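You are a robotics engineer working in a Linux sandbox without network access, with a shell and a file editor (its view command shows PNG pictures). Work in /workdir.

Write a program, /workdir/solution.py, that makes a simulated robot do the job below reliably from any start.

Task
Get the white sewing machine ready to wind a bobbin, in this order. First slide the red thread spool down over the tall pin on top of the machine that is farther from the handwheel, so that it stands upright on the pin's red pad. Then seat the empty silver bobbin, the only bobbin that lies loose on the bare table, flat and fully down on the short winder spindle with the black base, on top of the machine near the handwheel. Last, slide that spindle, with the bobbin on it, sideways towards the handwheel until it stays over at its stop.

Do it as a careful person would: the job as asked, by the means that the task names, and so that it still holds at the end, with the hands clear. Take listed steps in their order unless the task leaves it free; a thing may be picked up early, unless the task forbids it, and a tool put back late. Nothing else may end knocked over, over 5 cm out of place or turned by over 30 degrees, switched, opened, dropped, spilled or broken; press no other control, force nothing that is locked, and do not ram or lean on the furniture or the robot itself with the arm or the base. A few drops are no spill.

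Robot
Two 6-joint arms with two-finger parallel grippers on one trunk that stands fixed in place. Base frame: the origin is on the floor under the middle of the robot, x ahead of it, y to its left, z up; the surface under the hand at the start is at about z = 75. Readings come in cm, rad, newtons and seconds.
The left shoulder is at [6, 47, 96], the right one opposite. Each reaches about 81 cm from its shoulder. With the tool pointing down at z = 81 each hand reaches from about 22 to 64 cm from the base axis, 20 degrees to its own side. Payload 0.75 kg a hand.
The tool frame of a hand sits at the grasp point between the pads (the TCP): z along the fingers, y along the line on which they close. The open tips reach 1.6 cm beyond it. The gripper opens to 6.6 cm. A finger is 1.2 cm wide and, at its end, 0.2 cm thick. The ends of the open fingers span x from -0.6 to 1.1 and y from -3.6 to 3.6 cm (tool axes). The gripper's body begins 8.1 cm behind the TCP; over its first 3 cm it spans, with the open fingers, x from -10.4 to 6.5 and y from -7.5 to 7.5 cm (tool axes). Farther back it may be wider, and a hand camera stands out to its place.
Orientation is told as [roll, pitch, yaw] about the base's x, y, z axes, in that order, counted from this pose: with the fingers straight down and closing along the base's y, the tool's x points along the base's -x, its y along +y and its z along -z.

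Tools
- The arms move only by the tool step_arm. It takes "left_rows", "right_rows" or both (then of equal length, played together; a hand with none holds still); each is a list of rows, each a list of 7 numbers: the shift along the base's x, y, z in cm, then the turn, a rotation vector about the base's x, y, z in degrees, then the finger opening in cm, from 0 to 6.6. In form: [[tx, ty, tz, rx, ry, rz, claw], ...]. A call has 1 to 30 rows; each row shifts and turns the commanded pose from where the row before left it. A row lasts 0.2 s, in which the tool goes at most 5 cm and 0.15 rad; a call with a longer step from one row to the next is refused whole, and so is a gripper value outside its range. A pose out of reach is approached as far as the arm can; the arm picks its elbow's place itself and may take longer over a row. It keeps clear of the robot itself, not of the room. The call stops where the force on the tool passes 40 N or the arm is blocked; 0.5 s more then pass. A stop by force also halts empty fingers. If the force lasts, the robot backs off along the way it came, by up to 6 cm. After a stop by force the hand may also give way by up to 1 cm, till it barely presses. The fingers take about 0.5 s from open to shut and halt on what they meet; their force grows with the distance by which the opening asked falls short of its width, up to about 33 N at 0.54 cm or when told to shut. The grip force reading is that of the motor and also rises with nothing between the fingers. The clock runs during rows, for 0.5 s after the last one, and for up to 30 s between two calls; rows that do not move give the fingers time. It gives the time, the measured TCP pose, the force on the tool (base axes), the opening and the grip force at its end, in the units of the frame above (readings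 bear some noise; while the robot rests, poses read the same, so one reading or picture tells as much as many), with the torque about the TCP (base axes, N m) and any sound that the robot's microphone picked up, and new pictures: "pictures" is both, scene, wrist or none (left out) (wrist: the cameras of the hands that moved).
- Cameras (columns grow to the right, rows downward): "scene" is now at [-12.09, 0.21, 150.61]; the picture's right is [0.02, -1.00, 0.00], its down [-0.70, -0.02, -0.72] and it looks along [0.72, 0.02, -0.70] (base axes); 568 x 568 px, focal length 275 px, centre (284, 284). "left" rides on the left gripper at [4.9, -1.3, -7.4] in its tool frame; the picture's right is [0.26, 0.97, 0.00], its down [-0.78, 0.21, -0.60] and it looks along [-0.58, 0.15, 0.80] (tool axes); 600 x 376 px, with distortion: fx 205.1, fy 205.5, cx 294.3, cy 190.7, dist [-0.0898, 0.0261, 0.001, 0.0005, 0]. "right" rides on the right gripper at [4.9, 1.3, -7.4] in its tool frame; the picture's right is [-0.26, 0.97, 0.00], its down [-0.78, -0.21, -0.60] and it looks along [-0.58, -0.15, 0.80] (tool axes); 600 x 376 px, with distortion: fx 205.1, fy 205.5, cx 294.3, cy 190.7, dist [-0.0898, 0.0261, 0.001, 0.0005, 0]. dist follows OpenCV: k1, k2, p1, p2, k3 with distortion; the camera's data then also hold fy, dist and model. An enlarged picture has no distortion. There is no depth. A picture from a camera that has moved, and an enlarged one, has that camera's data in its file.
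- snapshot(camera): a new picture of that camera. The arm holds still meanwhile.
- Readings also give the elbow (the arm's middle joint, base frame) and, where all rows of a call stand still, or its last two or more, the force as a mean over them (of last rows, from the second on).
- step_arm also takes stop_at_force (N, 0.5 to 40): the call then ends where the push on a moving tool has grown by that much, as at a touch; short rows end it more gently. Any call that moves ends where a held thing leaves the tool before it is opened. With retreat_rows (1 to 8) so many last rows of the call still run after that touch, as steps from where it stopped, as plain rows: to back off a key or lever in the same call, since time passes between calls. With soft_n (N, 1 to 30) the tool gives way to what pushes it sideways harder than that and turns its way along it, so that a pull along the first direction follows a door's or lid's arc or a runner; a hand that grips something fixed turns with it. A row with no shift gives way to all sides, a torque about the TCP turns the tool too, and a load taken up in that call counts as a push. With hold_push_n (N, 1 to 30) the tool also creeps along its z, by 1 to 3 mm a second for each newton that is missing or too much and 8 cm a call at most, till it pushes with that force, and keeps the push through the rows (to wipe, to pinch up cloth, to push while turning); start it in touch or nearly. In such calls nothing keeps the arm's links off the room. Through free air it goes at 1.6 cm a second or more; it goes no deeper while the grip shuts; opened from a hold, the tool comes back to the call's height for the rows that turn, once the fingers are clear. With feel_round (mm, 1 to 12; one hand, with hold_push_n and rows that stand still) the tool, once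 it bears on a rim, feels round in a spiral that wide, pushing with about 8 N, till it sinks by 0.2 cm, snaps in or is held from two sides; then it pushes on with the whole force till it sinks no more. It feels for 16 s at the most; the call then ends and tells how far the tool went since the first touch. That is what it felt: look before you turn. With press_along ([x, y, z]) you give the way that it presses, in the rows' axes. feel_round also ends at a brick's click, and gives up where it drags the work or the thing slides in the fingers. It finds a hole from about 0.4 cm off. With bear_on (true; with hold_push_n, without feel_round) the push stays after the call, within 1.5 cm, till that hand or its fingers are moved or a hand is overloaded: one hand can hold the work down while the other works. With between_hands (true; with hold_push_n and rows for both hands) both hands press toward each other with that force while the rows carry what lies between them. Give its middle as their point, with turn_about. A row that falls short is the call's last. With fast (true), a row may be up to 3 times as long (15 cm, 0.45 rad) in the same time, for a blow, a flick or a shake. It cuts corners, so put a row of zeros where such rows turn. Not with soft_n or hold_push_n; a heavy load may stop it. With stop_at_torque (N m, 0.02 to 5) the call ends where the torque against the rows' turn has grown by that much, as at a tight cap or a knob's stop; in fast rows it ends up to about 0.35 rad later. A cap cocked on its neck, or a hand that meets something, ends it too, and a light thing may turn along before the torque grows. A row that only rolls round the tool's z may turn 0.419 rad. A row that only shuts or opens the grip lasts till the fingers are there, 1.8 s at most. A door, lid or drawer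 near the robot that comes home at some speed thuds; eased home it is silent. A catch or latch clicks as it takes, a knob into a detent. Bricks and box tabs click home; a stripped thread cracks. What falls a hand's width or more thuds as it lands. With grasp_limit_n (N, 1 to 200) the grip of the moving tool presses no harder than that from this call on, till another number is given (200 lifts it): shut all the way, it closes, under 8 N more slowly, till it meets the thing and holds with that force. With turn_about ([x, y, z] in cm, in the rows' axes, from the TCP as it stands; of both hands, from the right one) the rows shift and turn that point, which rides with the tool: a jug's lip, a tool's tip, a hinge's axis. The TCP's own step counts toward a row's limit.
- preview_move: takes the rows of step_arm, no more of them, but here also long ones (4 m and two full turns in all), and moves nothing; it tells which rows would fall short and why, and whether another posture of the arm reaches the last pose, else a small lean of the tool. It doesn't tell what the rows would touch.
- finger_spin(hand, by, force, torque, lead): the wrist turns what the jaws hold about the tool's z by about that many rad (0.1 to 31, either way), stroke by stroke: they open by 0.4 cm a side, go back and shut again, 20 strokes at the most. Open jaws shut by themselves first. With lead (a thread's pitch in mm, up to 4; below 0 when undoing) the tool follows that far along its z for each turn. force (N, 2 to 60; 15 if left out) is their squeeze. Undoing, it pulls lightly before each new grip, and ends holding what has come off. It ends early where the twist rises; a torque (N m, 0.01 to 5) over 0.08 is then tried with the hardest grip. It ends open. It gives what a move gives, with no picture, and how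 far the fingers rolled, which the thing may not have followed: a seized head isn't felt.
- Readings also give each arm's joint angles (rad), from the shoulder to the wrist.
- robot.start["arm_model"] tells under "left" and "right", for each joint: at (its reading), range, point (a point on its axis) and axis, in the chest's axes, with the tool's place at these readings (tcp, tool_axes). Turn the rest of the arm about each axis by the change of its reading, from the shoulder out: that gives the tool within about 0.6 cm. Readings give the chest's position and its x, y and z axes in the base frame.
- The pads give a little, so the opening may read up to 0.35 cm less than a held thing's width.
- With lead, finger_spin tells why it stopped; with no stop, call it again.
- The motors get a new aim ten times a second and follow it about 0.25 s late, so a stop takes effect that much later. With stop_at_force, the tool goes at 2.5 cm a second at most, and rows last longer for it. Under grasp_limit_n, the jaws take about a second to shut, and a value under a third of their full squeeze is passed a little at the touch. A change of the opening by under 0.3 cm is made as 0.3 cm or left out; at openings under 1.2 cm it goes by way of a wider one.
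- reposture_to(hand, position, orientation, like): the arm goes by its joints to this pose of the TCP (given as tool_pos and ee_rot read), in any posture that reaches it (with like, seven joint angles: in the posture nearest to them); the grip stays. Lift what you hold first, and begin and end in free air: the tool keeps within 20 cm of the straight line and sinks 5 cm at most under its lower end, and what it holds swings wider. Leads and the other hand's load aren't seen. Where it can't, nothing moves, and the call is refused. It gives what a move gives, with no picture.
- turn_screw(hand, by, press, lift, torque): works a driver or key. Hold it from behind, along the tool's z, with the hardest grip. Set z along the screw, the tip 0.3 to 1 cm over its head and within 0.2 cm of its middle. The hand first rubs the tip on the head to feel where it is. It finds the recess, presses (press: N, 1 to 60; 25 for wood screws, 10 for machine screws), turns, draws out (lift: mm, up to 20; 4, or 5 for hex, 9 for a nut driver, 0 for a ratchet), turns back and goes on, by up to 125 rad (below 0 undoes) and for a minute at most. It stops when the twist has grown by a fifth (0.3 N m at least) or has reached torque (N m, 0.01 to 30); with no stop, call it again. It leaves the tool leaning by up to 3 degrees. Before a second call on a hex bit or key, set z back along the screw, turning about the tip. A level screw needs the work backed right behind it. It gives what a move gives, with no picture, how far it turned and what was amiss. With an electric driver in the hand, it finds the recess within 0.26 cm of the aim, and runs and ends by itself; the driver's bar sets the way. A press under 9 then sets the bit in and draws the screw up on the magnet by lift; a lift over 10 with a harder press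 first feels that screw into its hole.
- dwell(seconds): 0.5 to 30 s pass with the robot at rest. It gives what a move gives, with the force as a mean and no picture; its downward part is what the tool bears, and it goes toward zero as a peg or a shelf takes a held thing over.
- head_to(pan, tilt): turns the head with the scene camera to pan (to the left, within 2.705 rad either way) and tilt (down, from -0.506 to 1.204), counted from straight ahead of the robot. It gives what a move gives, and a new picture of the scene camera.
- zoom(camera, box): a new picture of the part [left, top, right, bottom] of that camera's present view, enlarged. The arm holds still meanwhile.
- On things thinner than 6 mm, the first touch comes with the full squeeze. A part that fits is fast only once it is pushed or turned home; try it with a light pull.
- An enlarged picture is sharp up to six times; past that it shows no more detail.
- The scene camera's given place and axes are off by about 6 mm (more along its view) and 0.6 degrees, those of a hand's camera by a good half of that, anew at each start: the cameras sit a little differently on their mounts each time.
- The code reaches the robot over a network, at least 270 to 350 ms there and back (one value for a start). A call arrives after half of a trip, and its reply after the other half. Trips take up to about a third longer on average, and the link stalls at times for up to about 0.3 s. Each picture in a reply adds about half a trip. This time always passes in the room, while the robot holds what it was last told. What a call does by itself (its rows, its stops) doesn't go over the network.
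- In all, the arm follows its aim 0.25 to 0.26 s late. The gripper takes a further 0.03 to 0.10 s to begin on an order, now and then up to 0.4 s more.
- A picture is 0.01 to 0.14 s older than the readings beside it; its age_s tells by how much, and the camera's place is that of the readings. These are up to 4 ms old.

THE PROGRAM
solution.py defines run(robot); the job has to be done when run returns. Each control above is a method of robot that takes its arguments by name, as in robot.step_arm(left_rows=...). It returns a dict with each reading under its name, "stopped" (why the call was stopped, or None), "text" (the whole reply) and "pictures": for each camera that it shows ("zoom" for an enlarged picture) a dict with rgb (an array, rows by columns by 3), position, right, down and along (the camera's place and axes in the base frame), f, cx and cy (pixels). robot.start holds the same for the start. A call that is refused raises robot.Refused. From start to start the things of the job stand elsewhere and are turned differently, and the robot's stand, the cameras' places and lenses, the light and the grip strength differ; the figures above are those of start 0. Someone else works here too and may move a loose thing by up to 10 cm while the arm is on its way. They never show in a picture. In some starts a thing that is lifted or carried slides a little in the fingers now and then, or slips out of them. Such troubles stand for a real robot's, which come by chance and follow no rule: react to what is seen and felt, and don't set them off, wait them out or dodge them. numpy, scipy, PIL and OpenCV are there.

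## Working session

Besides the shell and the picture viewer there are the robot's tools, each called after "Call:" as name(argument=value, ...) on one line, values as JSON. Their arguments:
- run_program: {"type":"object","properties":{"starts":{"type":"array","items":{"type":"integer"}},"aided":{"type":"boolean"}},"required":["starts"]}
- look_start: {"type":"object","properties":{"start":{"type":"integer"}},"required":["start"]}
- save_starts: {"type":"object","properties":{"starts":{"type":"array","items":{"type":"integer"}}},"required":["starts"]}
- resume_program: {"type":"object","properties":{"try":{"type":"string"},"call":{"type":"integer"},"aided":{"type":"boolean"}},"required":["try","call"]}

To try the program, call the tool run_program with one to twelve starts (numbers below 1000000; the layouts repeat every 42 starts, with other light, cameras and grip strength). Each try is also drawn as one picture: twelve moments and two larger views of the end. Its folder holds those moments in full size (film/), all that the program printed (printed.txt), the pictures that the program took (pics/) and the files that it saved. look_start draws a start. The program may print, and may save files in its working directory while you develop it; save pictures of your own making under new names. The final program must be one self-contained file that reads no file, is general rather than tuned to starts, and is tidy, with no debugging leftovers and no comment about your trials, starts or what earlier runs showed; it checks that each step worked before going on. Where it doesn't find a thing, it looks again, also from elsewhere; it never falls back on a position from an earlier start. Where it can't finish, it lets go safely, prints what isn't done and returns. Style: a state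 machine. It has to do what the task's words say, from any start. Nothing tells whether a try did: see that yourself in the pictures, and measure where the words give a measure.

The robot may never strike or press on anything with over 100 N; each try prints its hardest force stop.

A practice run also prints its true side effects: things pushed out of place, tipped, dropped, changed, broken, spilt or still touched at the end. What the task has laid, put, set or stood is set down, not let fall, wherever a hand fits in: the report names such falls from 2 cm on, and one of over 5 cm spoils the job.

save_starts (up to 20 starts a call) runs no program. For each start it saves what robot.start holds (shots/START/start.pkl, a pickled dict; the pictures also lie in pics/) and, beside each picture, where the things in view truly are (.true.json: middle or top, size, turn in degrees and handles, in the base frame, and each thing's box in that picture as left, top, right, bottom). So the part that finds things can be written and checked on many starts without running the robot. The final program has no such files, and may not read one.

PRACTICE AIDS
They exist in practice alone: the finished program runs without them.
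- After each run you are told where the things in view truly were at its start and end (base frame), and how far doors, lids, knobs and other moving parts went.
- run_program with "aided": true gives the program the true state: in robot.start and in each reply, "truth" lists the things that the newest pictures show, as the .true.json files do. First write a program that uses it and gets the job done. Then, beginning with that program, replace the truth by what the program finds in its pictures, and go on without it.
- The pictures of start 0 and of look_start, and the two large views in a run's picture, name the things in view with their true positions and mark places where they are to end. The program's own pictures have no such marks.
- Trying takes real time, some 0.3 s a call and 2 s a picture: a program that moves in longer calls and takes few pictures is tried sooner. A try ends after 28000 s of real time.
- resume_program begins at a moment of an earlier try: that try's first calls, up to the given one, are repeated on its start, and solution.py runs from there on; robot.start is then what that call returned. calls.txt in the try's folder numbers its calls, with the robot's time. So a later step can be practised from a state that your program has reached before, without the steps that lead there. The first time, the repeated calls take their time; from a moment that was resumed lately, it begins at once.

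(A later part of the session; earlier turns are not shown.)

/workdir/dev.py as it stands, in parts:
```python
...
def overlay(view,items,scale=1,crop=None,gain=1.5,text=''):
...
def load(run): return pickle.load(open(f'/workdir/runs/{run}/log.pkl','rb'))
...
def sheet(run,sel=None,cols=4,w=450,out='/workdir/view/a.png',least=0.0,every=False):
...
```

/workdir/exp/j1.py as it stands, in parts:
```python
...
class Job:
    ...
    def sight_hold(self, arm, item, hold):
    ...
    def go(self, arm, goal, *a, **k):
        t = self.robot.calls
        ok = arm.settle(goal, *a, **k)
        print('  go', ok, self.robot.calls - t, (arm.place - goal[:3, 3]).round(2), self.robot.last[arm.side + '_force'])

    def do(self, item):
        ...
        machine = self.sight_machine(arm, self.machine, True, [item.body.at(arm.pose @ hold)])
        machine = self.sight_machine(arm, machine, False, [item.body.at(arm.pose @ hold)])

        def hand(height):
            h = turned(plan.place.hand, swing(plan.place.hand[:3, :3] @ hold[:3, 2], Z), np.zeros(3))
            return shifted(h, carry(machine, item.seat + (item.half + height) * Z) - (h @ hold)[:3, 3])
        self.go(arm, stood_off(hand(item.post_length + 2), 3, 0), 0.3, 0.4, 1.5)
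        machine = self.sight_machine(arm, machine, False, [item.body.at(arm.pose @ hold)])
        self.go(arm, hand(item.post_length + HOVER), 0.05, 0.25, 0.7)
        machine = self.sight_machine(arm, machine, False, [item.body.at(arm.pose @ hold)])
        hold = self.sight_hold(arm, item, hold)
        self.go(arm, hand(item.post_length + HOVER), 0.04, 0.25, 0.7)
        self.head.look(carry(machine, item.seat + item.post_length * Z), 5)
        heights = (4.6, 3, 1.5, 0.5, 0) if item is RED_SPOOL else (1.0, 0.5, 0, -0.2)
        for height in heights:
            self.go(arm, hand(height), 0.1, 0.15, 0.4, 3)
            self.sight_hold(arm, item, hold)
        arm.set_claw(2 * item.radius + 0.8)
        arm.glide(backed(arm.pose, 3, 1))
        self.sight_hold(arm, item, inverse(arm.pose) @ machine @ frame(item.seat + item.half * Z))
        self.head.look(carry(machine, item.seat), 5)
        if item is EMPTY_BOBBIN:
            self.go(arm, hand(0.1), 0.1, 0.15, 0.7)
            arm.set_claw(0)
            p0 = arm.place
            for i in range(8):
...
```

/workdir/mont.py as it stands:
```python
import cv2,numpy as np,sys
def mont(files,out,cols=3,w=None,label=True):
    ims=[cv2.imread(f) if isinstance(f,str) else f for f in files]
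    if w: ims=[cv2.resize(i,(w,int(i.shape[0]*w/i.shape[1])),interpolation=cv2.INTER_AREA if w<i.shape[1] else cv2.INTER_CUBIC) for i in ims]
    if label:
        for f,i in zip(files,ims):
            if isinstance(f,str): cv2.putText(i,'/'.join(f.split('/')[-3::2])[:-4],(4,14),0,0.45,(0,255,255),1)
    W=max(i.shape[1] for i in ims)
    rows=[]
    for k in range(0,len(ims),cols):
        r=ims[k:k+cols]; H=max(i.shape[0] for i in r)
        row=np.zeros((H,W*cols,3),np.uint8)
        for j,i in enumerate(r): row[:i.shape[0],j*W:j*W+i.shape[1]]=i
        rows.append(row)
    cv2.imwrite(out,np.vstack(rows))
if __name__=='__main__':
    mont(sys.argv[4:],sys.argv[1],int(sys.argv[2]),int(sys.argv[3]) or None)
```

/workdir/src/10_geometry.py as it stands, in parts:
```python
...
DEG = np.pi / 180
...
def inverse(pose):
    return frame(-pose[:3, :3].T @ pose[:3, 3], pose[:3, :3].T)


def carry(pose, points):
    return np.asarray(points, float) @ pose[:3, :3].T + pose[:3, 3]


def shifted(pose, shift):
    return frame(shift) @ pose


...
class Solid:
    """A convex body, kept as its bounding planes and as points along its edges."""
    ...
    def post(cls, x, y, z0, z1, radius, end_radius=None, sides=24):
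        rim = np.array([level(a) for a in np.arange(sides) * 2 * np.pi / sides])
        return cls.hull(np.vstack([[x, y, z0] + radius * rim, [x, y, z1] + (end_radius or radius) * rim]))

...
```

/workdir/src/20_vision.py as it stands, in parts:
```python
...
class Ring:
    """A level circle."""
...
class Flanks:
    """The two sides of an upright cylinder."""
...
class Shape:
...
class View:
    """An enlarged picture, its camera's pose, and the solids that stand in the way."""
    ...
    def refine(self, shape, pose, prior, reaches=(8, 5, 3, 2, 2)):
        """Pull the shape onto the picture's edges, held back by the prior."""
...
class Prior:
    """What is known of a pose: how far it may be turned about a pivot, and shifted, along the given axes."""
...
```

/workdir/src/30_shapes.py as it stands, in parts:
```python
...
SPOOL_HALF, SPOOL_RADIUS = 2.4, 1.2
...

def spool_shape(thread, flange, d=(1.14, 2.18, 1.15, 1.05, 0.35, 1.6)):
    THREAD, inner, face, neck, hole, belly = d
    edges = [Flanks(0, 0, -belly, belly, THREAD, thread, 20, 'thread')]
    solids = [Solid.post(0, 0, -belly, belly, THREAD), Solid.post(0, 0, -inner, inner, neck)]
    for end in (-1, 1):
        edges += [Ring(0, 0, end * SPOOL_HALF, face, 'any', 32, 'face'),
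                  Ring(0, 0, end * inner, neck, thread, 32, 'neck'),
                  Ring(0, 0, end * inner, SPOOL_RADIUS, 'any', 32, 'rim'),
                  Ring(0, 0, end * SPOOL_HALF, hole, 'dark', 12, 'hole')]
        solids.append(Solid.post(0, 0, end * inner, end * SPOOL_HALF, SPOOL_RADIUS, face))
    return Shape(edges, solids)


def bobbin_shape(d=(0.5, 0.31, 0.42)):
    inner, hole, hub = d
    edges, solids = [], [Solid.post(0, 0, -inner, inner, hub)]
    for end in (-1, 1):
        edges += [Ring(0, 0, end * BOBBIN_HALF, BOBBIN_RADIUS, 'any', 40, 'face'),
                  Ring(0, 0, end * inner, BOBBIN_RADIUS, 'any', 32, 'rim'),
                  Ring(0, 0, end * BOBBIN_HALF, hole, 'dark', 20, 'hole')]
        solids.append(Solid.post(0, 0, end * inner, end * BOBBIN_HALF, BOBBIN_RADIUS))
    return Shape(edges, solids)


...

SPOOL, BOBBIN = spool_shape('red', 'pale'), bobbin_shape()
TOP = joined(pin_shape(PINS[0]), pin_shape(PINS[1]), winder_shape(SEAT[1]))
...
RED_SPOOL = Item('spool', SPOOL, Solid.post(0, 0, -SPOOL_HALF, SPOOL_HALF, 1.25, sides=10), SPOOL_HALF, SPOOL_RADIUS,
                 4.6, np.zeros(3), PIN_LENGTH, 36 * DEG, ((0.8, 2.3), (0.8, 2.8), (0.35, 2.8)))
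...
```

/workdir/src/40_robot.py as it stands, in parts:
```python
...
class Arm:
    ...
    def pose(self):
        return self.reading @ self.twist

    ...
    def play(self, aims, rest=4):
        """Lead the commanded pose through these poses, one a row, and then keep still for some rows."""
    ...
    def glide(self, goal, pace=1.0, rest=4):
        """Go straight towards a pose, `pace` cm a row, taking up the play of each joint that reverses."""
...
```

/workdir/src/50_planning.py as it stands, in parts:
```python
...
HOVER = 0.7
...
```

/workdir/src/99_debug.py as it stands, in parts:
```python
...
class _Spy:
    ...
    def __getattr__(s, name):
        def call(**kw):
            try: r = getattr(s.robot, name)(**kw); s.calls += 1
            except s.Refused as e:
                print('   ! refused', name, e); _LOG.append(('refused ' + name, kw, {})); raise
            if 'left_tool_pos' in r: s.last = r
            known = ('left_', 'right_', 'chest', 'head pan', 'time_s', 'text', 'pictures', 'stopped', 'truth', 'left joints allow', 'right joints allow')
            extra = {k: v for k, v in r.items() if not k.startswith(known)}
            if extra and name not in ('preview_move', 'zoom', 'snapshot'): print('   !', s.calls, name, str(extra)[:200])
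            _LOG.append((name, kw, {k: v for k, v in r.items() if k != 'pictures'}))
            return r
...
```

```bash
cd /workdir && sed -i "s/'left joints allow', 'right joints allow')/'left joints allow', 'right joints allow', 'stops so far')/" src/99_debug.py && ls runs && cat > build.sh <<'EOF'
#!/bin/bash
# ./build.sh [exp file]  -> dev build;  ./build.sh final -> final build
cd /workdir
if [ "$1" = final ]; then cat src/[1-8]*.py > solution.py
elif [ -n "$1" ]; then cat src/[1-5]*.py $1 src/99_debug.py > solution.py
else cat src/[1-8]*.py src/99_debug.py > solution.py; fi
python3 -m py_compile solution.py && wc solution.py
EOF
chmod +x build.sh; cat runs/015_start1/printed.txt | cut -c1-220; python3 -c "
from dev import *
sheet('015_start1',cols=4,w=480)"
```

```text
002_start1
005_start0
006_start0
007_start0
008_start0
009_start0
010_start0
010_start1
010_start2
010_start3
010_start4
010_start5
011_start0
012_start1
013_start1
014_start1
015_start1
016_start15
016_start2
spool left pitch 36
calibrated True
travel 2 [ 0.01 -0.01 -0.01  0.01 -0.01 -0.01]
 spool q0.80 [34.13 30.1  77.75] twist [ 0.6  2.4 -0.9]
 spool q0.75 [34.16 30.08 77.77] twist [ 0.6  2.3 -0.9]
  go True 1 [-0.04  0.1  -0.26] [-4.4, 7.0, 10.2]
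 spool q0.68 [34.24 29.94 77.76] twist [ 0.4  2.1 -0.6]
  go True 1 [0.03 0.01 0.  ] [-3.6, 4.1, 8.4]
 spool q0.59 [34.25 29.97 77.74] twist [ 0.6  2.4 -0.8]
  go True 4 [ 0.05  0.06 -0.05] [3.0, -3.0, -5.4]
 held q0.54 [0.   0.04 0.04] [-0.2  0.8  0.3] gap 2.1 (array([-10.5,  32.2, -29.6]), 0)
 held q0.46 [-0.12  0.01  0.04] [ 0.3 -3.2 -0.3] gap 2.1 (array([-10.6,  32.2, -23.9]), 0)
travel 3 [ 0.   -0.    0.01  0.   -0.   -0.01]
 held q0.55 [ 0.13  0.02 -0.09] [ 0.   2.3 -0. ] gap 2.1 (array([-6.5,  4.6,  8.1]), 3)
 machine q0.76 [-0.94 -0.46 -0.  ] twist [-0.9  3.1 -2.4]
 machine q0.69 [-0.93 -0.47 -0.02] twist [-0.8  3.  -2.3]
  go True 1 [ 0.27 -0.03 -0.14] [-10.4, 18.5, -9.0]
 machine q0.68 [-0.9  -0.42  0.04] twist [-0.7  3.2 -2. ]
  go True 3 [-0.04  0.03  0.03] [-10.8, 21.5, -10.3]
 machine q0.74 [-0.85 -0.44  0.11] twist [-0.8  3.2 -2. ]
 held q0.56 [-0.03 -0.03  0.07] [-0.1  1.4  0.1] gap 2.1 (array([-0.2,  0.1,  5.7]), 1)
  go False 6 [-0.02  0.08  0.27] [1.3, -3.4, 6.3]
  go True 3 [ 0.01 -0.02  0.07] [-3.9, 9.7, -10.3]
 held q0.56 [ 0.    0.03 -0.04] [ 0.2 -1.2 -0.3] gap 2.1 (array([-0.1,  0.1,  4.6]), 2)
  go True 2 [-0.   -0.02  0.02] [8.0, -7.8, -5.5]
 held q0.56 [-0.01 -0.    0.02] [-0.1  0.9  0.1] gap 2.1 (array([-0.1,  0.1,  2.9]), 2)
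   ! 53 step_arm {'stops so far': '1, the hardest at 40 N'}
call last):
  File "solution.py", line 1010, in run
    try: _run(_Spy(robot))
         ~~~~^^^^^^^^^^^^^
  File "solution.py", line 975, in run
    job.do(RED_SPOOL)
    ~~~~~~^^^^^^^^^^^
  File "solution.py", line 951, in do
    self.go(arm, hand(height), 0.1, 0.15, 0.4, 3)
    ~~~~~~~^^^^^^^^^^^^^^^^^^^^^^^^^^^^^^^^^^^^^^
  File "solution.py", line 906, in go
    ok = arm.settle(goal, *a, **k)
  File "solution.py", line 642, in settle
    self.glide(goal, pace)
    ~~~~~~~~~~^^^^^^^^^^^^
  File "solution.py", line 633, in glide
    self.play(aims, rest)
    ~~~~~~~~~^^^^^^^^^^^^
  File "solution.py", line 597, in play
    raise Setback(f'the {self.side} arm was held up: {trouble}')
<run_path>.Setback: the left arm was held up: stopped in row 3 (left hand): the force on the tool passed its limit at 40 N (the readings are from after the stop); the commanded pose is now the measured one
```

View /workdir/view/a.png

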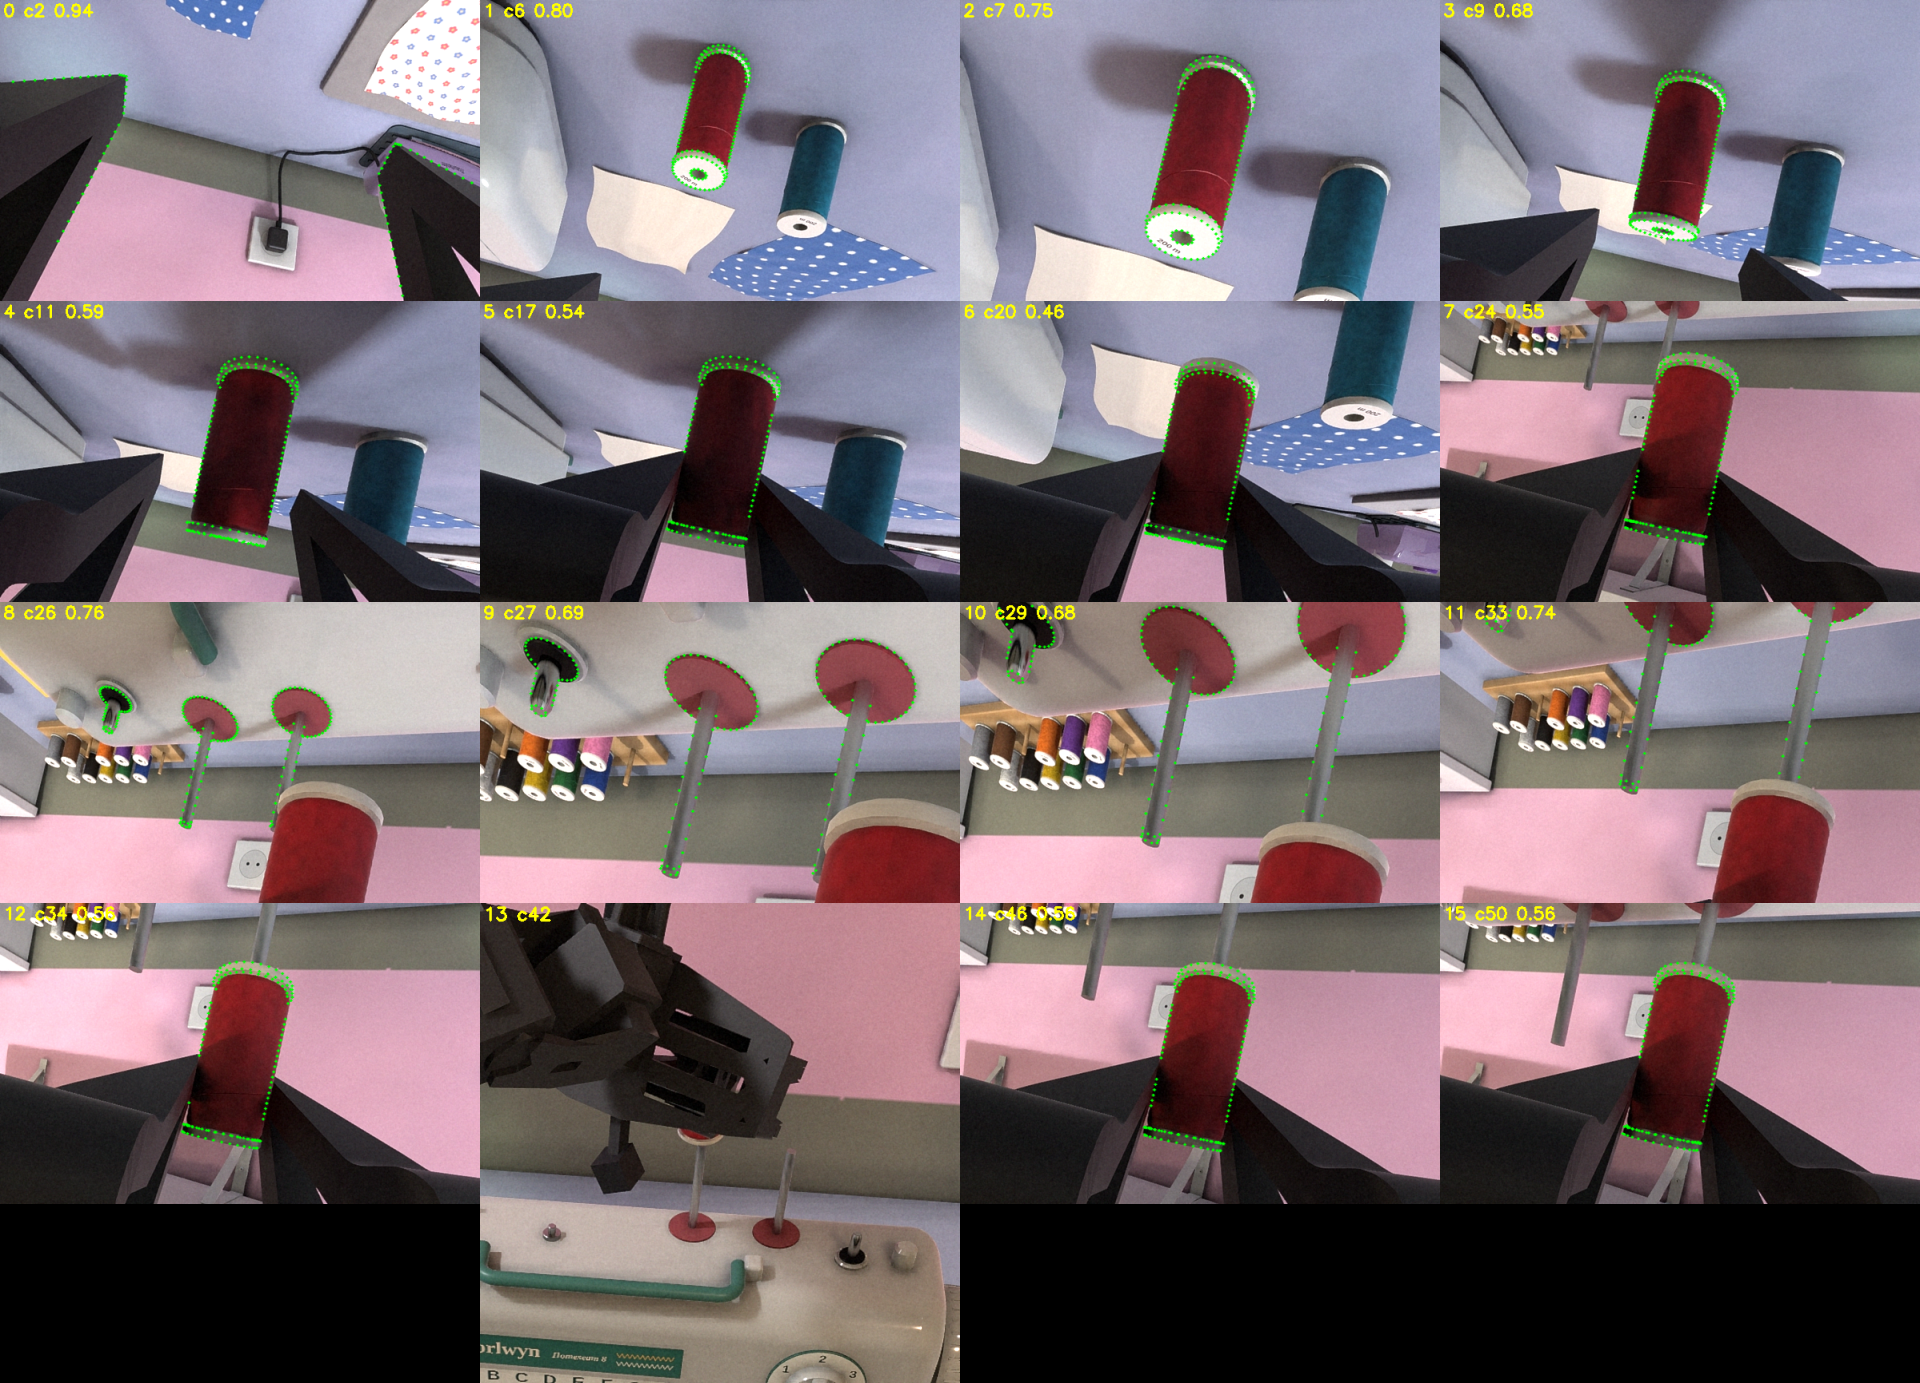

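```bash
cd /workdir && python3 - <<'EOF'
from dev import *
V=load('015_start1')['views']
def crop(i,box,s,g=1.5):
    im=np.clip(V[i]['picture']['rgb'][:,:,::-1]*g,0,255).astype(np.uint8)
    print(im.shape)
    k=im.shape[1]/480
    b=[int(x*k) for x in box]
    return cv2.resize(im[b[1]:b[3],b[0]:b[2]],None,fx=s,fy=s,interpolation=cv2.INTER_CUBIC)
ims=[crop(2,(170,40,330,140),4),crop(2,(160,180,320,280),4),crop(11,(260,160,420,260),4),crop(3,(170,170,330,270),4),crop(4,(170,40,330,140),4,2.5),crop(4,(150,170,310,270),4,2.5)]
mont(ims,'view/a.png',3,640)
EOF
```

```text
(377, 600, 3)
(377, 600, 3)
(377, 600, 3)
(377, 600, 3)
(377, 600, 3)
(377, 600, 3)
```

View /workdir/view/a.png

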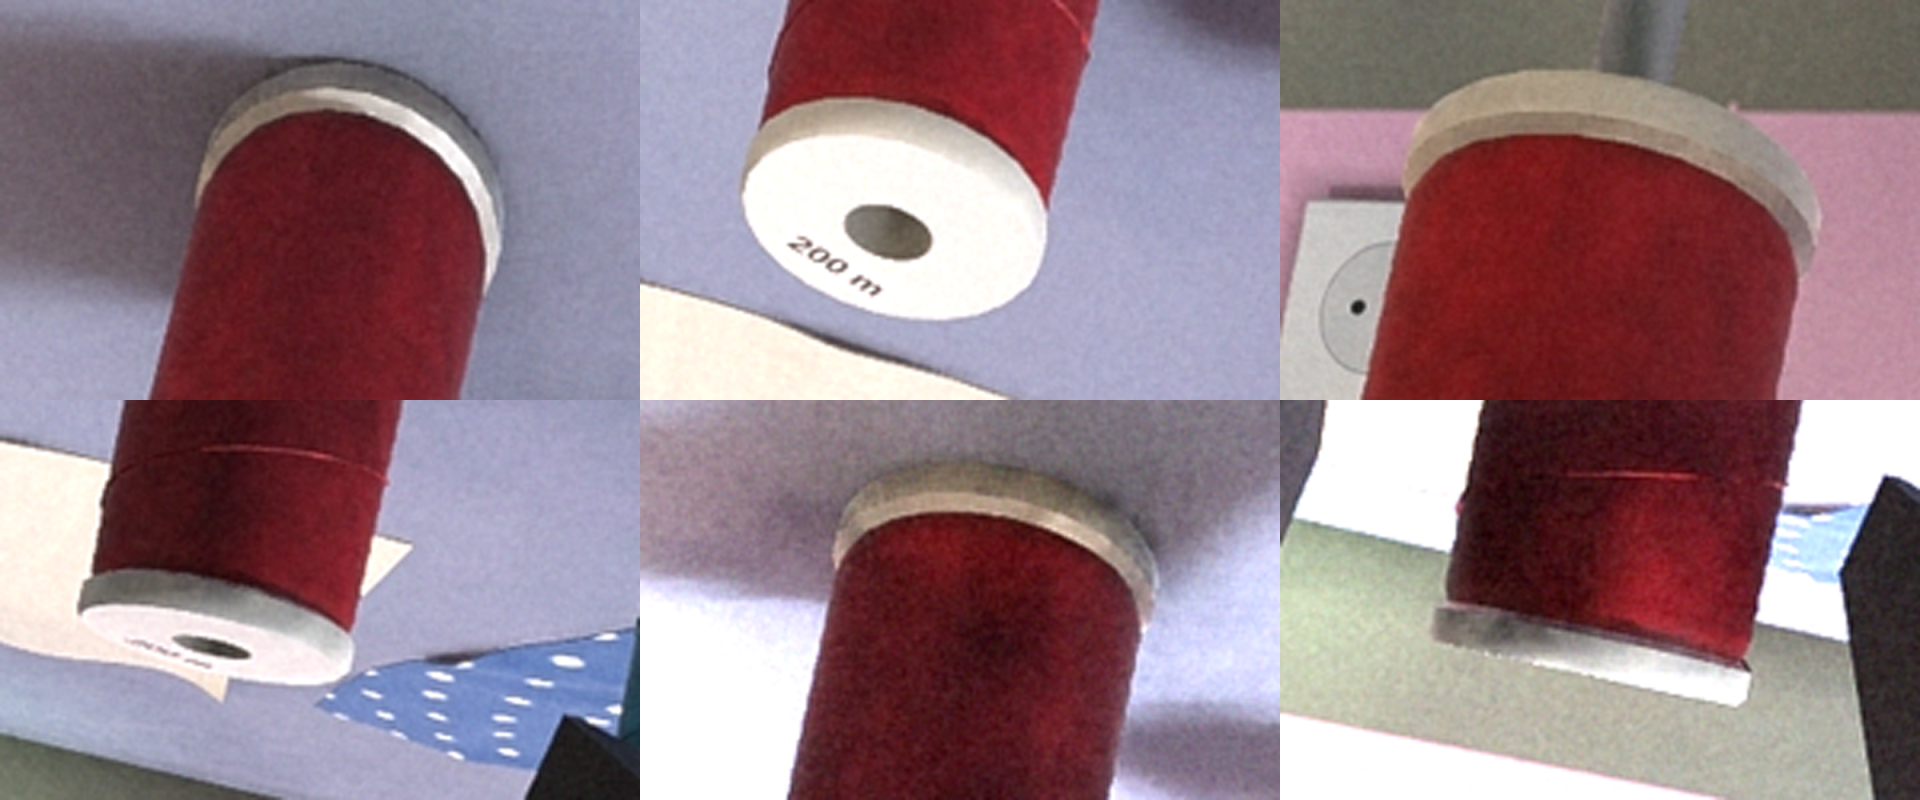

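```bash
cd /workdir && cat > t6.py <<'EOF'
from dev import *
from scipy.optimize import minimize
V=load('015_start1')['views']
def mk(v): return View(v['picture'],v['pose'],[Solid(n,o,np.zeros((1,3))) for n,o in v['blockers']])
def shape(d):
    thread,inner,neck,hole,belly,R=d
    edges=[Flanks(0,0,-belly,belly,thread,'red',20,'thread')]
    solids=[Solid.post(0,0,-belly,belly,thread,sides=32)]
    for e in (-1,1):
        edges+=[Ring(0,0,e*2.4,R,'any',40,'face'),Ring(0,0,e*inner,neck,'red',32,'neck'),Ring(0,0,e*inner,R,'any',32,'rim'),Ring(0,0,e*2.4,hole,'dark',12,'hole')]
        solids+=[Solid.post(0,0,e*inner,e*2.4,R,sides=32),Solid.post(0,0,e*belly,e*inner,thread,neck,sides=32)]
    return Shape(edges,solids)
idx=[1,2,3,4,5,7,12,14,15]
views=[mk(V[i]) for i in idx]
poses=[max(V[i]['fits'],key=lambda f:f['quality'])['pose'] for i in idx]
def ev(d,upd=False):
    s=shape(d); q=[]
    for k,v in enumerate(views):
        f=v.refine(s,poses[k],Prior(poses[k],10*DEG,1.0),(6,4,3,2,2) if upd else (3,2,2))
        if upd: poses[k]=f.pose; print(idx[k],round(f.quality,2),{a:round(float(b),2) for a,b in f.support.items()},(v.pose[:3,:3].T@f.pose[:3,2]),carry(inverse(v.pose),f.pose[:3,3]))
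        q.append(f.quality)
    return np.mean(q)
d=np.array([1.14,2.15,1.07,0.35,1.9,1.2])
for it in range(3):
    best=ev(d,True)
    for j,st in ((0,.01),(1,.015),(2,.015),(3,.015),(5,.01)):
        for sg in (1,-1):
            while True:
                e=d.copy(); e[j]+=sg*st; q=ev(e)
                if q>best: best,d=q,e
                else: break
    print(d,best)
s=shape(d)
mont([overlay(v,[(s,p,(0,255,0))],2,(100,0,500,377)) for v,p in list(zip(views,poses))[:6]],'view/a.png',3,640)
EOF
time python3 t6.py
```

```text
1 0.77 {np.str_('thread'): 0.78, np.str_('neck'): 0.56, np.str_('rim'): 0.92, np.str_('face'): 0.67, np.str_('hole'): 0.96} [-0.234  0.972 -0.017] [  1.572 -11.257  16.442]
2 0.69 {np.str_('thread'): 0.57, np.str_('neck'): 0.48, np.str_('rim'): 0.91, np.str_('face'): 0.65, np.str_('hole'): 0.95} [-0.234  0.972 -0.017] [  1.545 -11.259  16.451]
3 0.73 {np.str_('thread'): 0.81, np.str_('neck'): 0.36, np.str_('rim'): 0.81, np.str_('face'): 0.67, np.str_('hole'): 0.97} [-0.208  0.978  0.01 ] [ 0.39  -4.844 11.593]
4 0.66 {np.str_('thread'): 0.82, np.str_('neck'): 0.21, np.str_('rim'): 0.79, np.str_('face'): 0.63, np.str_('hole'): 0.49} [-0.204  0.979  0.001] [ 0.545 -2.364  9.058]
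5 0.62 {np.str_('thread'): 0.59, np.str_('rim'): 0.63, np.str_('neck'): 0.55, np.str_('face'): 0.67} [-0.22   0.975  0.012] [ 0.436 -2.032  9.086]
7 0.61 {np.str_('thread'): 0.53, np.str_('rim'): 0.58, np.str_('neck'): 0.46, np.str_('face'): 0.83} [-0.208  0.978 -0.012] [ 0.464 -1.999  9.073]
12 0.64 {np.str_('thread'): 0.46, np.str_('rim'): 0.57, np.str_('neck'): 0.76, np.str_('face'): 0.78} [-0.216  0.976  0.005] [ 0.435 -2.02   9.122]
14 0.63 {np.str_('thread'): 0.52, np.str_('rim'): 0.54, np.str_('neck'): 0.73, np.str_('face'): 0.75} [-0.206  0.979  0.003] [ 0.475 -2.009  9.109]
15 0.63 {np.str_('thread'): 0.47, np.str_('rim'): 0.51, np.str_('neck'): 0.71, np.str_('face'): 0.81} [-0.221  0.975  0.017] [ 0.431 -2.036  9.15 ]
[1.17  2.165 1.025 0.335 1.9   1.2  ] 0.7435582638569385
1 0.82 {np.str_('thread'): 0.92, np.str_('neck'): 0.95, np.str_('rim'): 0.9, np.str_('face'): 0.68, np.str_('hole'): 0.88} [-0.234  0.972 -0.015] [  1.573 -11.304  16.507]
2 0.78 {np.str_('thread'): 0.9, np.str_('neck'): 0.84, np.str_('rim'): 0.92, np.str_('face'): 0.63, np.str_('hole'): 0.72} [-0.235  0.972 -0.021] [  1.547 -11.289  16.491]
3 0.77 {np.str_('thread'): 0.85, np.str_('neck'): 0.82, np.str_('rim'): 0.73, np.str_('face'): 0.68, np.str_('hole'): 0.96} [-0.21   0.978  0.014] [ 0.39  -4.863 11.653]
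4 0.7 {np.str_('thread'): 0.78, np.str_('neck'): 0.72, np.str_('rim'): 0.75, np.str_('face'): 0.67, np.str_('hole'): 0.35} [-0.209  0.978 -0.003] [ 0.551 -2.376  9.122]
5 0.68 {np.str_('thread'): 0.64, np.str_('rim'): 0.73, np.str_('neck'): 0.7, np.str_('face'): 0.65} [-0.214  0.977  0.015] [ 0.465 -2.035  9.114]
7 0.76 {np.str_('thread'): 0.69, np.str_('rim'): 0.73, np.str_('neck'): 0.78, np.str_('face'): 0.85} [-0.21   0.978  0.002] [ 0.456 -2.021  9.113]
12 0.74 {np.str_('thread'): 0.74, np.str_('rim'): 0.7, np.str_('neck'): 0.75, np.str_('face'): 0.75} [-0.209  0.978  0.016] [ 0.461 -2.029  9.139]
14 0.76 {np.str_('thread'): 0.78, np.str_('rim'): 0.73, np.str_('neck'): 0.72, np.str_('face'): 0.81} [-0.209  0.978  0.02 ] [ 0.463 -2.031  9.142]
15 0.73 {np.str_('thread'): 0.82, np.str_('rim'): 0.65, np.str_('neck'): 0.64, np.str_('face'): 0.79} [-0.207  0.978  0.025] [ 0.465 -2.039  9.163]
[1.16  2.165 1.025 0.35  1.9   1.2  ] 0.7538557422058837
1 0.83 {np.str_('thread'): 0.94, np.str_('neck'): 0.95, np.str_('rim'): 0.9, np.str_('face'): 0.67, np.str_('hole'): 0.94} [-0.234  0.972 -0.017] [  1.57  -11.281  16.477]
2 0.78 {np.str_('thread'): 0.92, np.str_('neck'): 0.86, np.str_('rim'): 0.91, np.str_('face'): 0.62, np.str_('hole'): 0.78} [-0.235  0.972 -0.023] [  1.543 -11.269  16.464]
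3 0.79 {np.str_('thread'): 0.95, np.str_('neck'): 0.8, np.str_('rim'): 0.72, np.str_('face'): 0.68, np.str_('hole'): 0.97} [-0.209  0.978  0.012] [ 0.389 -4.858 11.64 ]
4 0.73 {np.str_('thread'): 0.9, np.str_('neck'): 0.67, np.str_('rim'): 0.79, np.str_('face'): 0.65, np.str_('hole'): 0.39} [-0.207  0.978 -0.005] [ 0.551 -2.373  9.107]
5 0.67 {np.str_('thread'): 0.62, np.str_('rim'): 0.74, np.str_('neck'): 0.67, np.str_('face'): 0.66} [-0.211  0.978  0.005] [ 0.464 -2.027  9.088]
7 0.76 {np.str_('thread'): 0.75, np.str_('rim'): 0.72, np.str_('neck'): 0.73, np.str_('face'): 0.85} [-0.21   0.978 -0.004] [ 0.457 -2.015  9.098]
12 0.73 {np.str_('thread'): 0.74, np.str_('rim'): 0.69, np.str_('neck'): 0.75, np.str_('face'): 0.75} [-0.207  0.978  0.02 ] [ 0.467 -2.031  9.143]
14 0.75 {np.str_('thread'): 0.75, np.str_('rim'): 0.75, np.str_('neck'): 0.7, np.str_('face'): 0.79} [-0.206  0.978  0.021] [ 0.468 -2.031  9.141]
15 0.72 {np.str_('thread'): 0.77, np.str_('rim'): 0.66, np.str_('neck'): 0.65, np.str_('face'): 0.78} [-0.205  0.979  0.022] [ 0.469 -2.036  9.154]
[1.16  2.165 1.025 0.35  1.9   1.2  ] 0.7523266925570374
real	0m4.813s
user	0m4.701s
sys	0m0.147s
```

```bash
cd /workdir && python3 - <<'EOF'
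s=open('src/30_shapes.py').read()
a=s.index('def spool_shape'); b=s.index('def bobbin_shape')
s=s[:a]+'''def spool_shape(thread):
    belly, shoulder, flange, neck = 1.16, 1.9, 2.165, 1.025
    edges = [Flanks(0, 0, -shoulder, shoulder, belly, thread, 20, 'thread')]
    solids = [Solid.post(0, 0, -shoulder, shoulder, belly)]
    for end in (-1, 1):
        edges += [Ring(0, 0, end * SPOOL_HALF, SPOOL_RADIUS, 'any', 40, 'face'),
                  Ring(0, 0, end * flange, SPOOL_RADIUS, 'any', 32, 'rim'),
                  Ring(0, 0, end * flange, neck, thread, 32, 'neck'),
                  Ring(0, 0, end * SPOOL_HALF, 0.35, 'dark', 12, 'hole')]
        solids += [Solid.post(0, 0, end * flange, end * SPOOL_HALF, SPOOL_RADIUS),
                   Solid.post(0, 0, end * shoulder, end * flange, belly, neck)]
    return Shape(edges, solids)


'''+s[b:]
s=s.replace("spool_shape('red', 'pale')","spool_shape('red')")
open('src/30_shapes.py','w').write(s)
j=open('exp/j1.py').read()
j=j.replace("    job.do(RED_SPOOL)\n","")
j=j.replace("""        for height in heights:
            self.go(arm, hand(height), 0.1, 0.15, 0.4, 3)
            self.sight_hold(arm, item, hold)
""","""        for i in range(9):
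            arm.play([shifted(arm.aim, -d * Z) for d in (.1, .2, .3)], 3)
            print('down', (arm.place - hand(0)[:3, 3]).round(2), self.robot.last[arm.side + '_force'])
            self.sight_hold(arm, item, hold)
""")
j=j.replace("""        self.go(arm, hand(item.post_length + HOVER), 0.05, 0.25, 0.7)""","""        self.go(arm, hand(item.post_length + 1.5), 0.1, 0.4, 0.7)""")
j=j.replace("""        self.go(arm, hand(item.post_length + HOVER), 0.04, 0.25, 0.7)""","""        for h in (1.1, 0.8, 0.5, 0.3):
            g = hand(item.post_length + h)
            g[2, 3] = min(g[2, 3], arm.place[2] - 0.1)
            arm.glide(g, 0.3)
            print('  near', (arm.place - hand(item.post_length)[:3, 3]).round(2))""")
open('exp/j2.py','w').write(j)
EOF
./build.sh exp/j2.py
```

```text
 1017  6054 49624 solution.py
```

Call:
run_program(starts=[1], aided=true)

```text
start 1: the program ran to its end; ended at 117 s after 84 calls; force stops 1, the hardest at 40 N; side effects: winder spindle is still touched; empty bobbin is still touched; picture: runs/017_start1/film.png
truly, at the start (base frame, cm): thread spool middle [34.6, 30.3, 77.4], turned 69.0 degrees; left spool pin top [45.1, -1.8, 104.6], turned -90.0 degrees; empty bobbin middle [25.7, -22.4, 75.6], turned -79.0 degrees; winder bobbin seat top [43.3, -10.4, 104.9], turned -90.0 degrees; tension dial middle [40.3, 16.4, 99.0], turned to 60.0 degrees (shut 0.0, open 160.0); handwheel middle [43.3, -17.1, 99.0], turned to -0.0 degrees (shut 0.0, open 360.0); take-up lever middle [39.6, 13.9, 98.6], slid to -0.0 (shut -5.0, open 3.0); thread spool middle [36.0, 36.0, 77.4], turned -90.0 degrees; tailors chalk middle [28.3, -55.0, 75.3], turned -90.0 degrees; stubby screwdriver middle [28.0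, 60.0, 76.6], turned -90.0 degrees; length dial middle [37.9, -9.3, 99.3], turned to 110.0 degrees (shut 0.0, open 220.0); button middle [44.0, -45.5, 75.2], turned -30.0 degrees; lint brush middle [20.0, 60.1, 75.3], turned -90.0 degrees; button middle [46.5, -51.5, 75.2], turned -60.0 degrees
truly, at the end (base frame, cm): thread spool middle [34.6, 30.3, 77.4], turned 69.0 degrees; left spool pin top [45.1, -1.8, 104.6], turned -90.0 degrees; empty bobbin middle [42.7, -12.0, 105.9], turned 62.0 degrees; winder bobbin seat top [43.3, -10.6, 104.9], turned -90.0 degrees; bobbin winder middle [43.3, -10.6, 104.6], slid to 0.18 (shut 0.0, open 0.8); winder spindle middle [43.3, -10.6, 105.3], turned to -34.7 degrees (shut 0.0, open 360.0); length dial middle [37.9, -9.3, 99.3], turned to 110.0 degrees (shut 0.0, open 220.0); handwheel middle [43.3, -17.1, 99.0], turned to -0.4 degrees (shut 0.0, open 360.0); carrying handle middle [39.6, 2.5, 105.0], turned to -0.0 degrees (shut 0.0, open 90.0); pattern dial middle [36.6, -9.3, 90.0], turned to 0.0 degrees (shut 0.0, open 280.0); sewing machine middle [42.0, 3.0, 92.4], turned -90.0 degrees; reverse lever middle [36.9, -9.3, 85.2], slid to -0.0 (shut 0.0, open 1.1); take-up lever middle [39.6, 13.9, 98.6], slid to -0.01 (shut -5.0, open 3.0); tension dial middle [40.3, 16.4, 99.0], turned to 60.0 degrees (shut 0.0, open 160.0); sewing machine cord middle [55.1, -21.0, 80.3]; hemmer foot middle [41.5, 13.9, 83.3], turned -99.0 degrees
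truly, parts that move: tension dial turns from 0 (shut) to 160 (open) degrees: 60 at the start, 60 to 60 on the way, 60 at the end; handwheel turns from 0 (shut) to 360 (open) degrees: -0 at the start, -0.4 to -0 on the way, -0.4 at the end; take-up lever slides from -50 (shut) to 30 (open) mm: -0 at the start, -0.1 to -0 on the way, -0.1 at the end; length dial turns from 0 (shut) to 220 (open) degrees: 110 at the start, 110 to 110 on the way, 110 at the end; power switch turns from -12 (shut) to 12 (open) degrees: -12 at the start, -12 to -12 on the way, -12 at the end; pattern dial turns from 0 (shut) to 280 (open) degrees: 0 at the start, 0 to 0 on the way, 0 at the end; reverse lever slides from 0 (shut) to 11 (open) mm: -0 at the start, -0 to -0 on the way, -0 at the end; carrying handle turns from 0 (shut) to 90 (open) degrees: -0 at the start, -0 to -0 on the way, -0 at the end
 0.02 0.46]
  near [ 0.03 -0.    0.3 ]
  near [0.04 0.03 0.2 ]
down [-0.    0.1   1.43] [18.4, 10.3, 6.7]
 held q0.81 [-0. -0. -0.] [-0.  0.  0.] gap 1.89 (array([-0. ,  0. ,  1.4]), 0)
down [-0.04  0.08  1.43] [18.4, 10.9, 8.2]
 held q0.81 [ 0.   -0.   -0.01] [ 0.  0. -0.] gap 1.89 (array([-0.1,  0. ,  1.4]), 1)
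down [-0.08  0.06  1.43] [18.5, 10.2, 10.0]
 held q0.80 [ 0.   -0.   -0.01] [-0.  0.  0.] gap 1.89 (array([-0.1,  0. ,  1.4]), 1)
down [-0.11  0.05  1.43] [15.7, 9.1, 10.3]
 held q0.83 [ 0.   -0.   -0.01] [ 0.  0. -0.] gap 1.89 (array([-0.1,  0. ,  1.4]), 1)
down [-0.13  0.04  1.42] [15.7, 7.9, 11.7]
 held q0.82 [ 0.   -0.   -0.01] [ 0.   0.1 -0. ] gap 1.89 (array([-0.1,  0. ,  1.4]), 2)
down [-0.14  0.03  1.44] [16.3, 7.9, 12.6]
 held q0.82 [ 0.   -0.   -0.01] [ 0.   0.1 -0. ] gap 1.89 (array([-0.2,  0. ,  1.4]), 2)
down [-0.16  0.02  1.44] [14.2, 7.2, 14.5]
 held q0.81 [ 0.01 -0.   -0.01] [ 0.   0.2 -0. ] gap 1.89 (array([-0.2,  0. ,  1.4]), 2)
down [-0.18  0.02  1.44] [12.7, 6.3, 14.8]
 held q0.80 [ 0.   -0.   -0.01] [ 0.   0.3 -0. ] gap 1.89 (array([-0.2,  0. ,  1.4]), 3)
down [-0.19  0.02  1.42] [14.4, 5.6, 16.3]
 held q0.82 [-0.    0.   -0.02] [ 0.   1.1 -0. ] gap 1.89 (array([-0.2,  0. ,  1.3]), 3)
 held q0.36 [-0.35 -0.94 -0.57] [ 2.4  2.9 -1.9] gap 2.88 (array([-1.2, -1.3,  0. ]), 90)
  go False 6 [ 0.01 -0.   -0.34] [18.4, 10.8, 5.4]
slide [-0.   -0.01  0.01] [20.0, 16.5, 6.1] (array([-0.6, -1.6,  0.4]), 42) None
slide [-0.   -0.02  0.01] [21.9, 19.2, 5.9] (array([-0.6, -1.6,  0.4]), 42) None
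slide [-0.   -0.03  0.02] [25.1, 22.4, 5.8] (array([-0.6, -1.6,  0.4]), 42) None
slide [-0.01 -0.04  0.03] [26.9, 25.6, 6.7] (array([-0.6, -1.6,  0.4]), 43) None
slide [-0.02 -0.05  0.04] [26.0, 26.8, 5.2] (array([-0.6, -1.6,  0.4]), 42) None
Traceback (most recent call last):
  File "solution.py", line 1015, in run
    try: _run(_Spy(robot))
         ~~~~^^^^^^^^^^^^^
  File "solution.py", line 981, in run
    job.do(EMPTY_BOBBIN)
    ~~~~~~^^^^^^^^^^^^^^
  File "solution.py", line 968, in do
    arm.play([shifted(arm.aim, -d * machine[:3, 1]) for d in (.1, .2)], 3)
    ~~~~~~~~^^^^^^^^^^^^^^^^^^^^^^^^^^^^^^^^^^^^^^^^^^^^^^^^^^^^^^^^^^^^^^
  File "solution.py", line 598, in play
    raise Setback(f'the {self.side} arm was held up: {trouble}')
<run_path>.Setback: the right arm was held up: stopped in row 2 (right hand): the force on the tool passed its limit at 40 N (the readings are from after the stop); the commanded pose is now the measured one
```

```bash
cd /workdir && head -24 runs/017_start1/printed.txt | cut -c1-200; python3 -c "
from dev import *
sheet('017_start1',cols=5,w=390)"; cat runs/017_start1/calls.txt | cut -c1-100 | sed -n 25,60p
```

```text
bobbin right pitch 52
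calibrated True
travel 1 [-0.01 -0.    0.    0.    0.01 -0.  ]
 bobbin q0.73 [ 26.2  -21.91  75.82] twist [ 0.6  2.8 -0.5]
 bobbin q0.74 [ 26.31 -22.02  76.04] twist [ 0.6  2.5 -0.5]
  go True 1 [0.03 0.   0.03] [-0.9, -1.5, 5.3]
 bobbin q0.75 [ 26.28 -22.15  76.08] twist [ 1.1  2.  -0.9]
  go True 1 [ 0.05  0.   -0.  ] [5.2, 0.2, 5.8]
 bobbin q0.79 [ 26.27 -22.35  76.06] twist [ 1.1  1.9 -0.9]
  go True 1 [-0.04 -0.03 -0.07] [1.9, 2.1, 5.9]
 held q0.78 [-0.02  0.04 -0.01] [ 0.1  0.2 -0.1] gap 1.89 (array([-17.6, -12.1, -29.9]), 0)
 held q0.74 [ 0.    0.01 -0.01] [-0.1 -0.3  0.1] gap 1.89 (array([-17.6, -12.2, -24.4]), 1)
travel 3 [-0.    0.    0.01  0.01 -0.   -0.01]
 held q0.82 [ 0.01 -0.   -0.01] [ 0.   0.1 -0. ] gap 1.89 (array([-0.2, -7.8,  4.5]), 3)
 machine q0.87 [ 0.12 -0.11  0.34] twist [ 1.5  1.9 -3.4]
 machine q0.91 [ 0.1  -0.12  0.35] twist [ 1.5  1.9 -3.5]
  go True 1 [-0.07 -0.06 -0.08] [-15.9, -10.3, -7.0]
 machine q0.69 [ 0.12 -0.24  0.31] twist [ 1.6  1.7 -3.6]
  go True 1 [0.06 0.02 0.08] [-16.6, -10.9, -8.4]
 machine q0.67 [ 0.13 -0.42  0.28] twist [ 1.5  1.6 -3.7]
 held q0.78 [-0.    0.    0.01] [-0.  0.  0.] gap 1.89 (array([0.1, 0.2, 3. ]), 0)
  near [ 0.03 -0.02  0.84]
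  near [0.04 0.02 0.46]
  near [ 0.03 -0.    0.3 ]
25 42.6 s zoom
26 45.4 s step_arm
27 45.8 s zoom
28 46.4 s zoom
29 47.0 s snapshot
30 49.2 s step_arm
31 51.0 s step_arm
32 52.9 s step_arm
33 54.8 s step_arm
34 55.1 s zoom
35 57.4 s step_arm
36 57.8 s zoom
37 58.5 s snapshot
38 60.6 s step_arm
39 60.9 s zoom
40 61.6 s snapshot
41 63.9 s step_arm
42 64.2 s zoom
43 64.8 s snapshot
44 67.0 s step_arm
45 67.3 s zoom
46 68.1 s snapshot
47 70.3 s step_arm
48 70.7 s zoom
49 71.3 s snapshot
50 73.5 s step_arm
51 73.8 s zoom
52 74.4 s snapshot
53 76.6 s step_arm
54 77.0 s zoom
55 77.6 s snapshot
56 79.8 s step_arm
57 80.2 s zoom
58 80.8 s snapshot
59 83.0 s step_arm
60 83.4 s zoom
```

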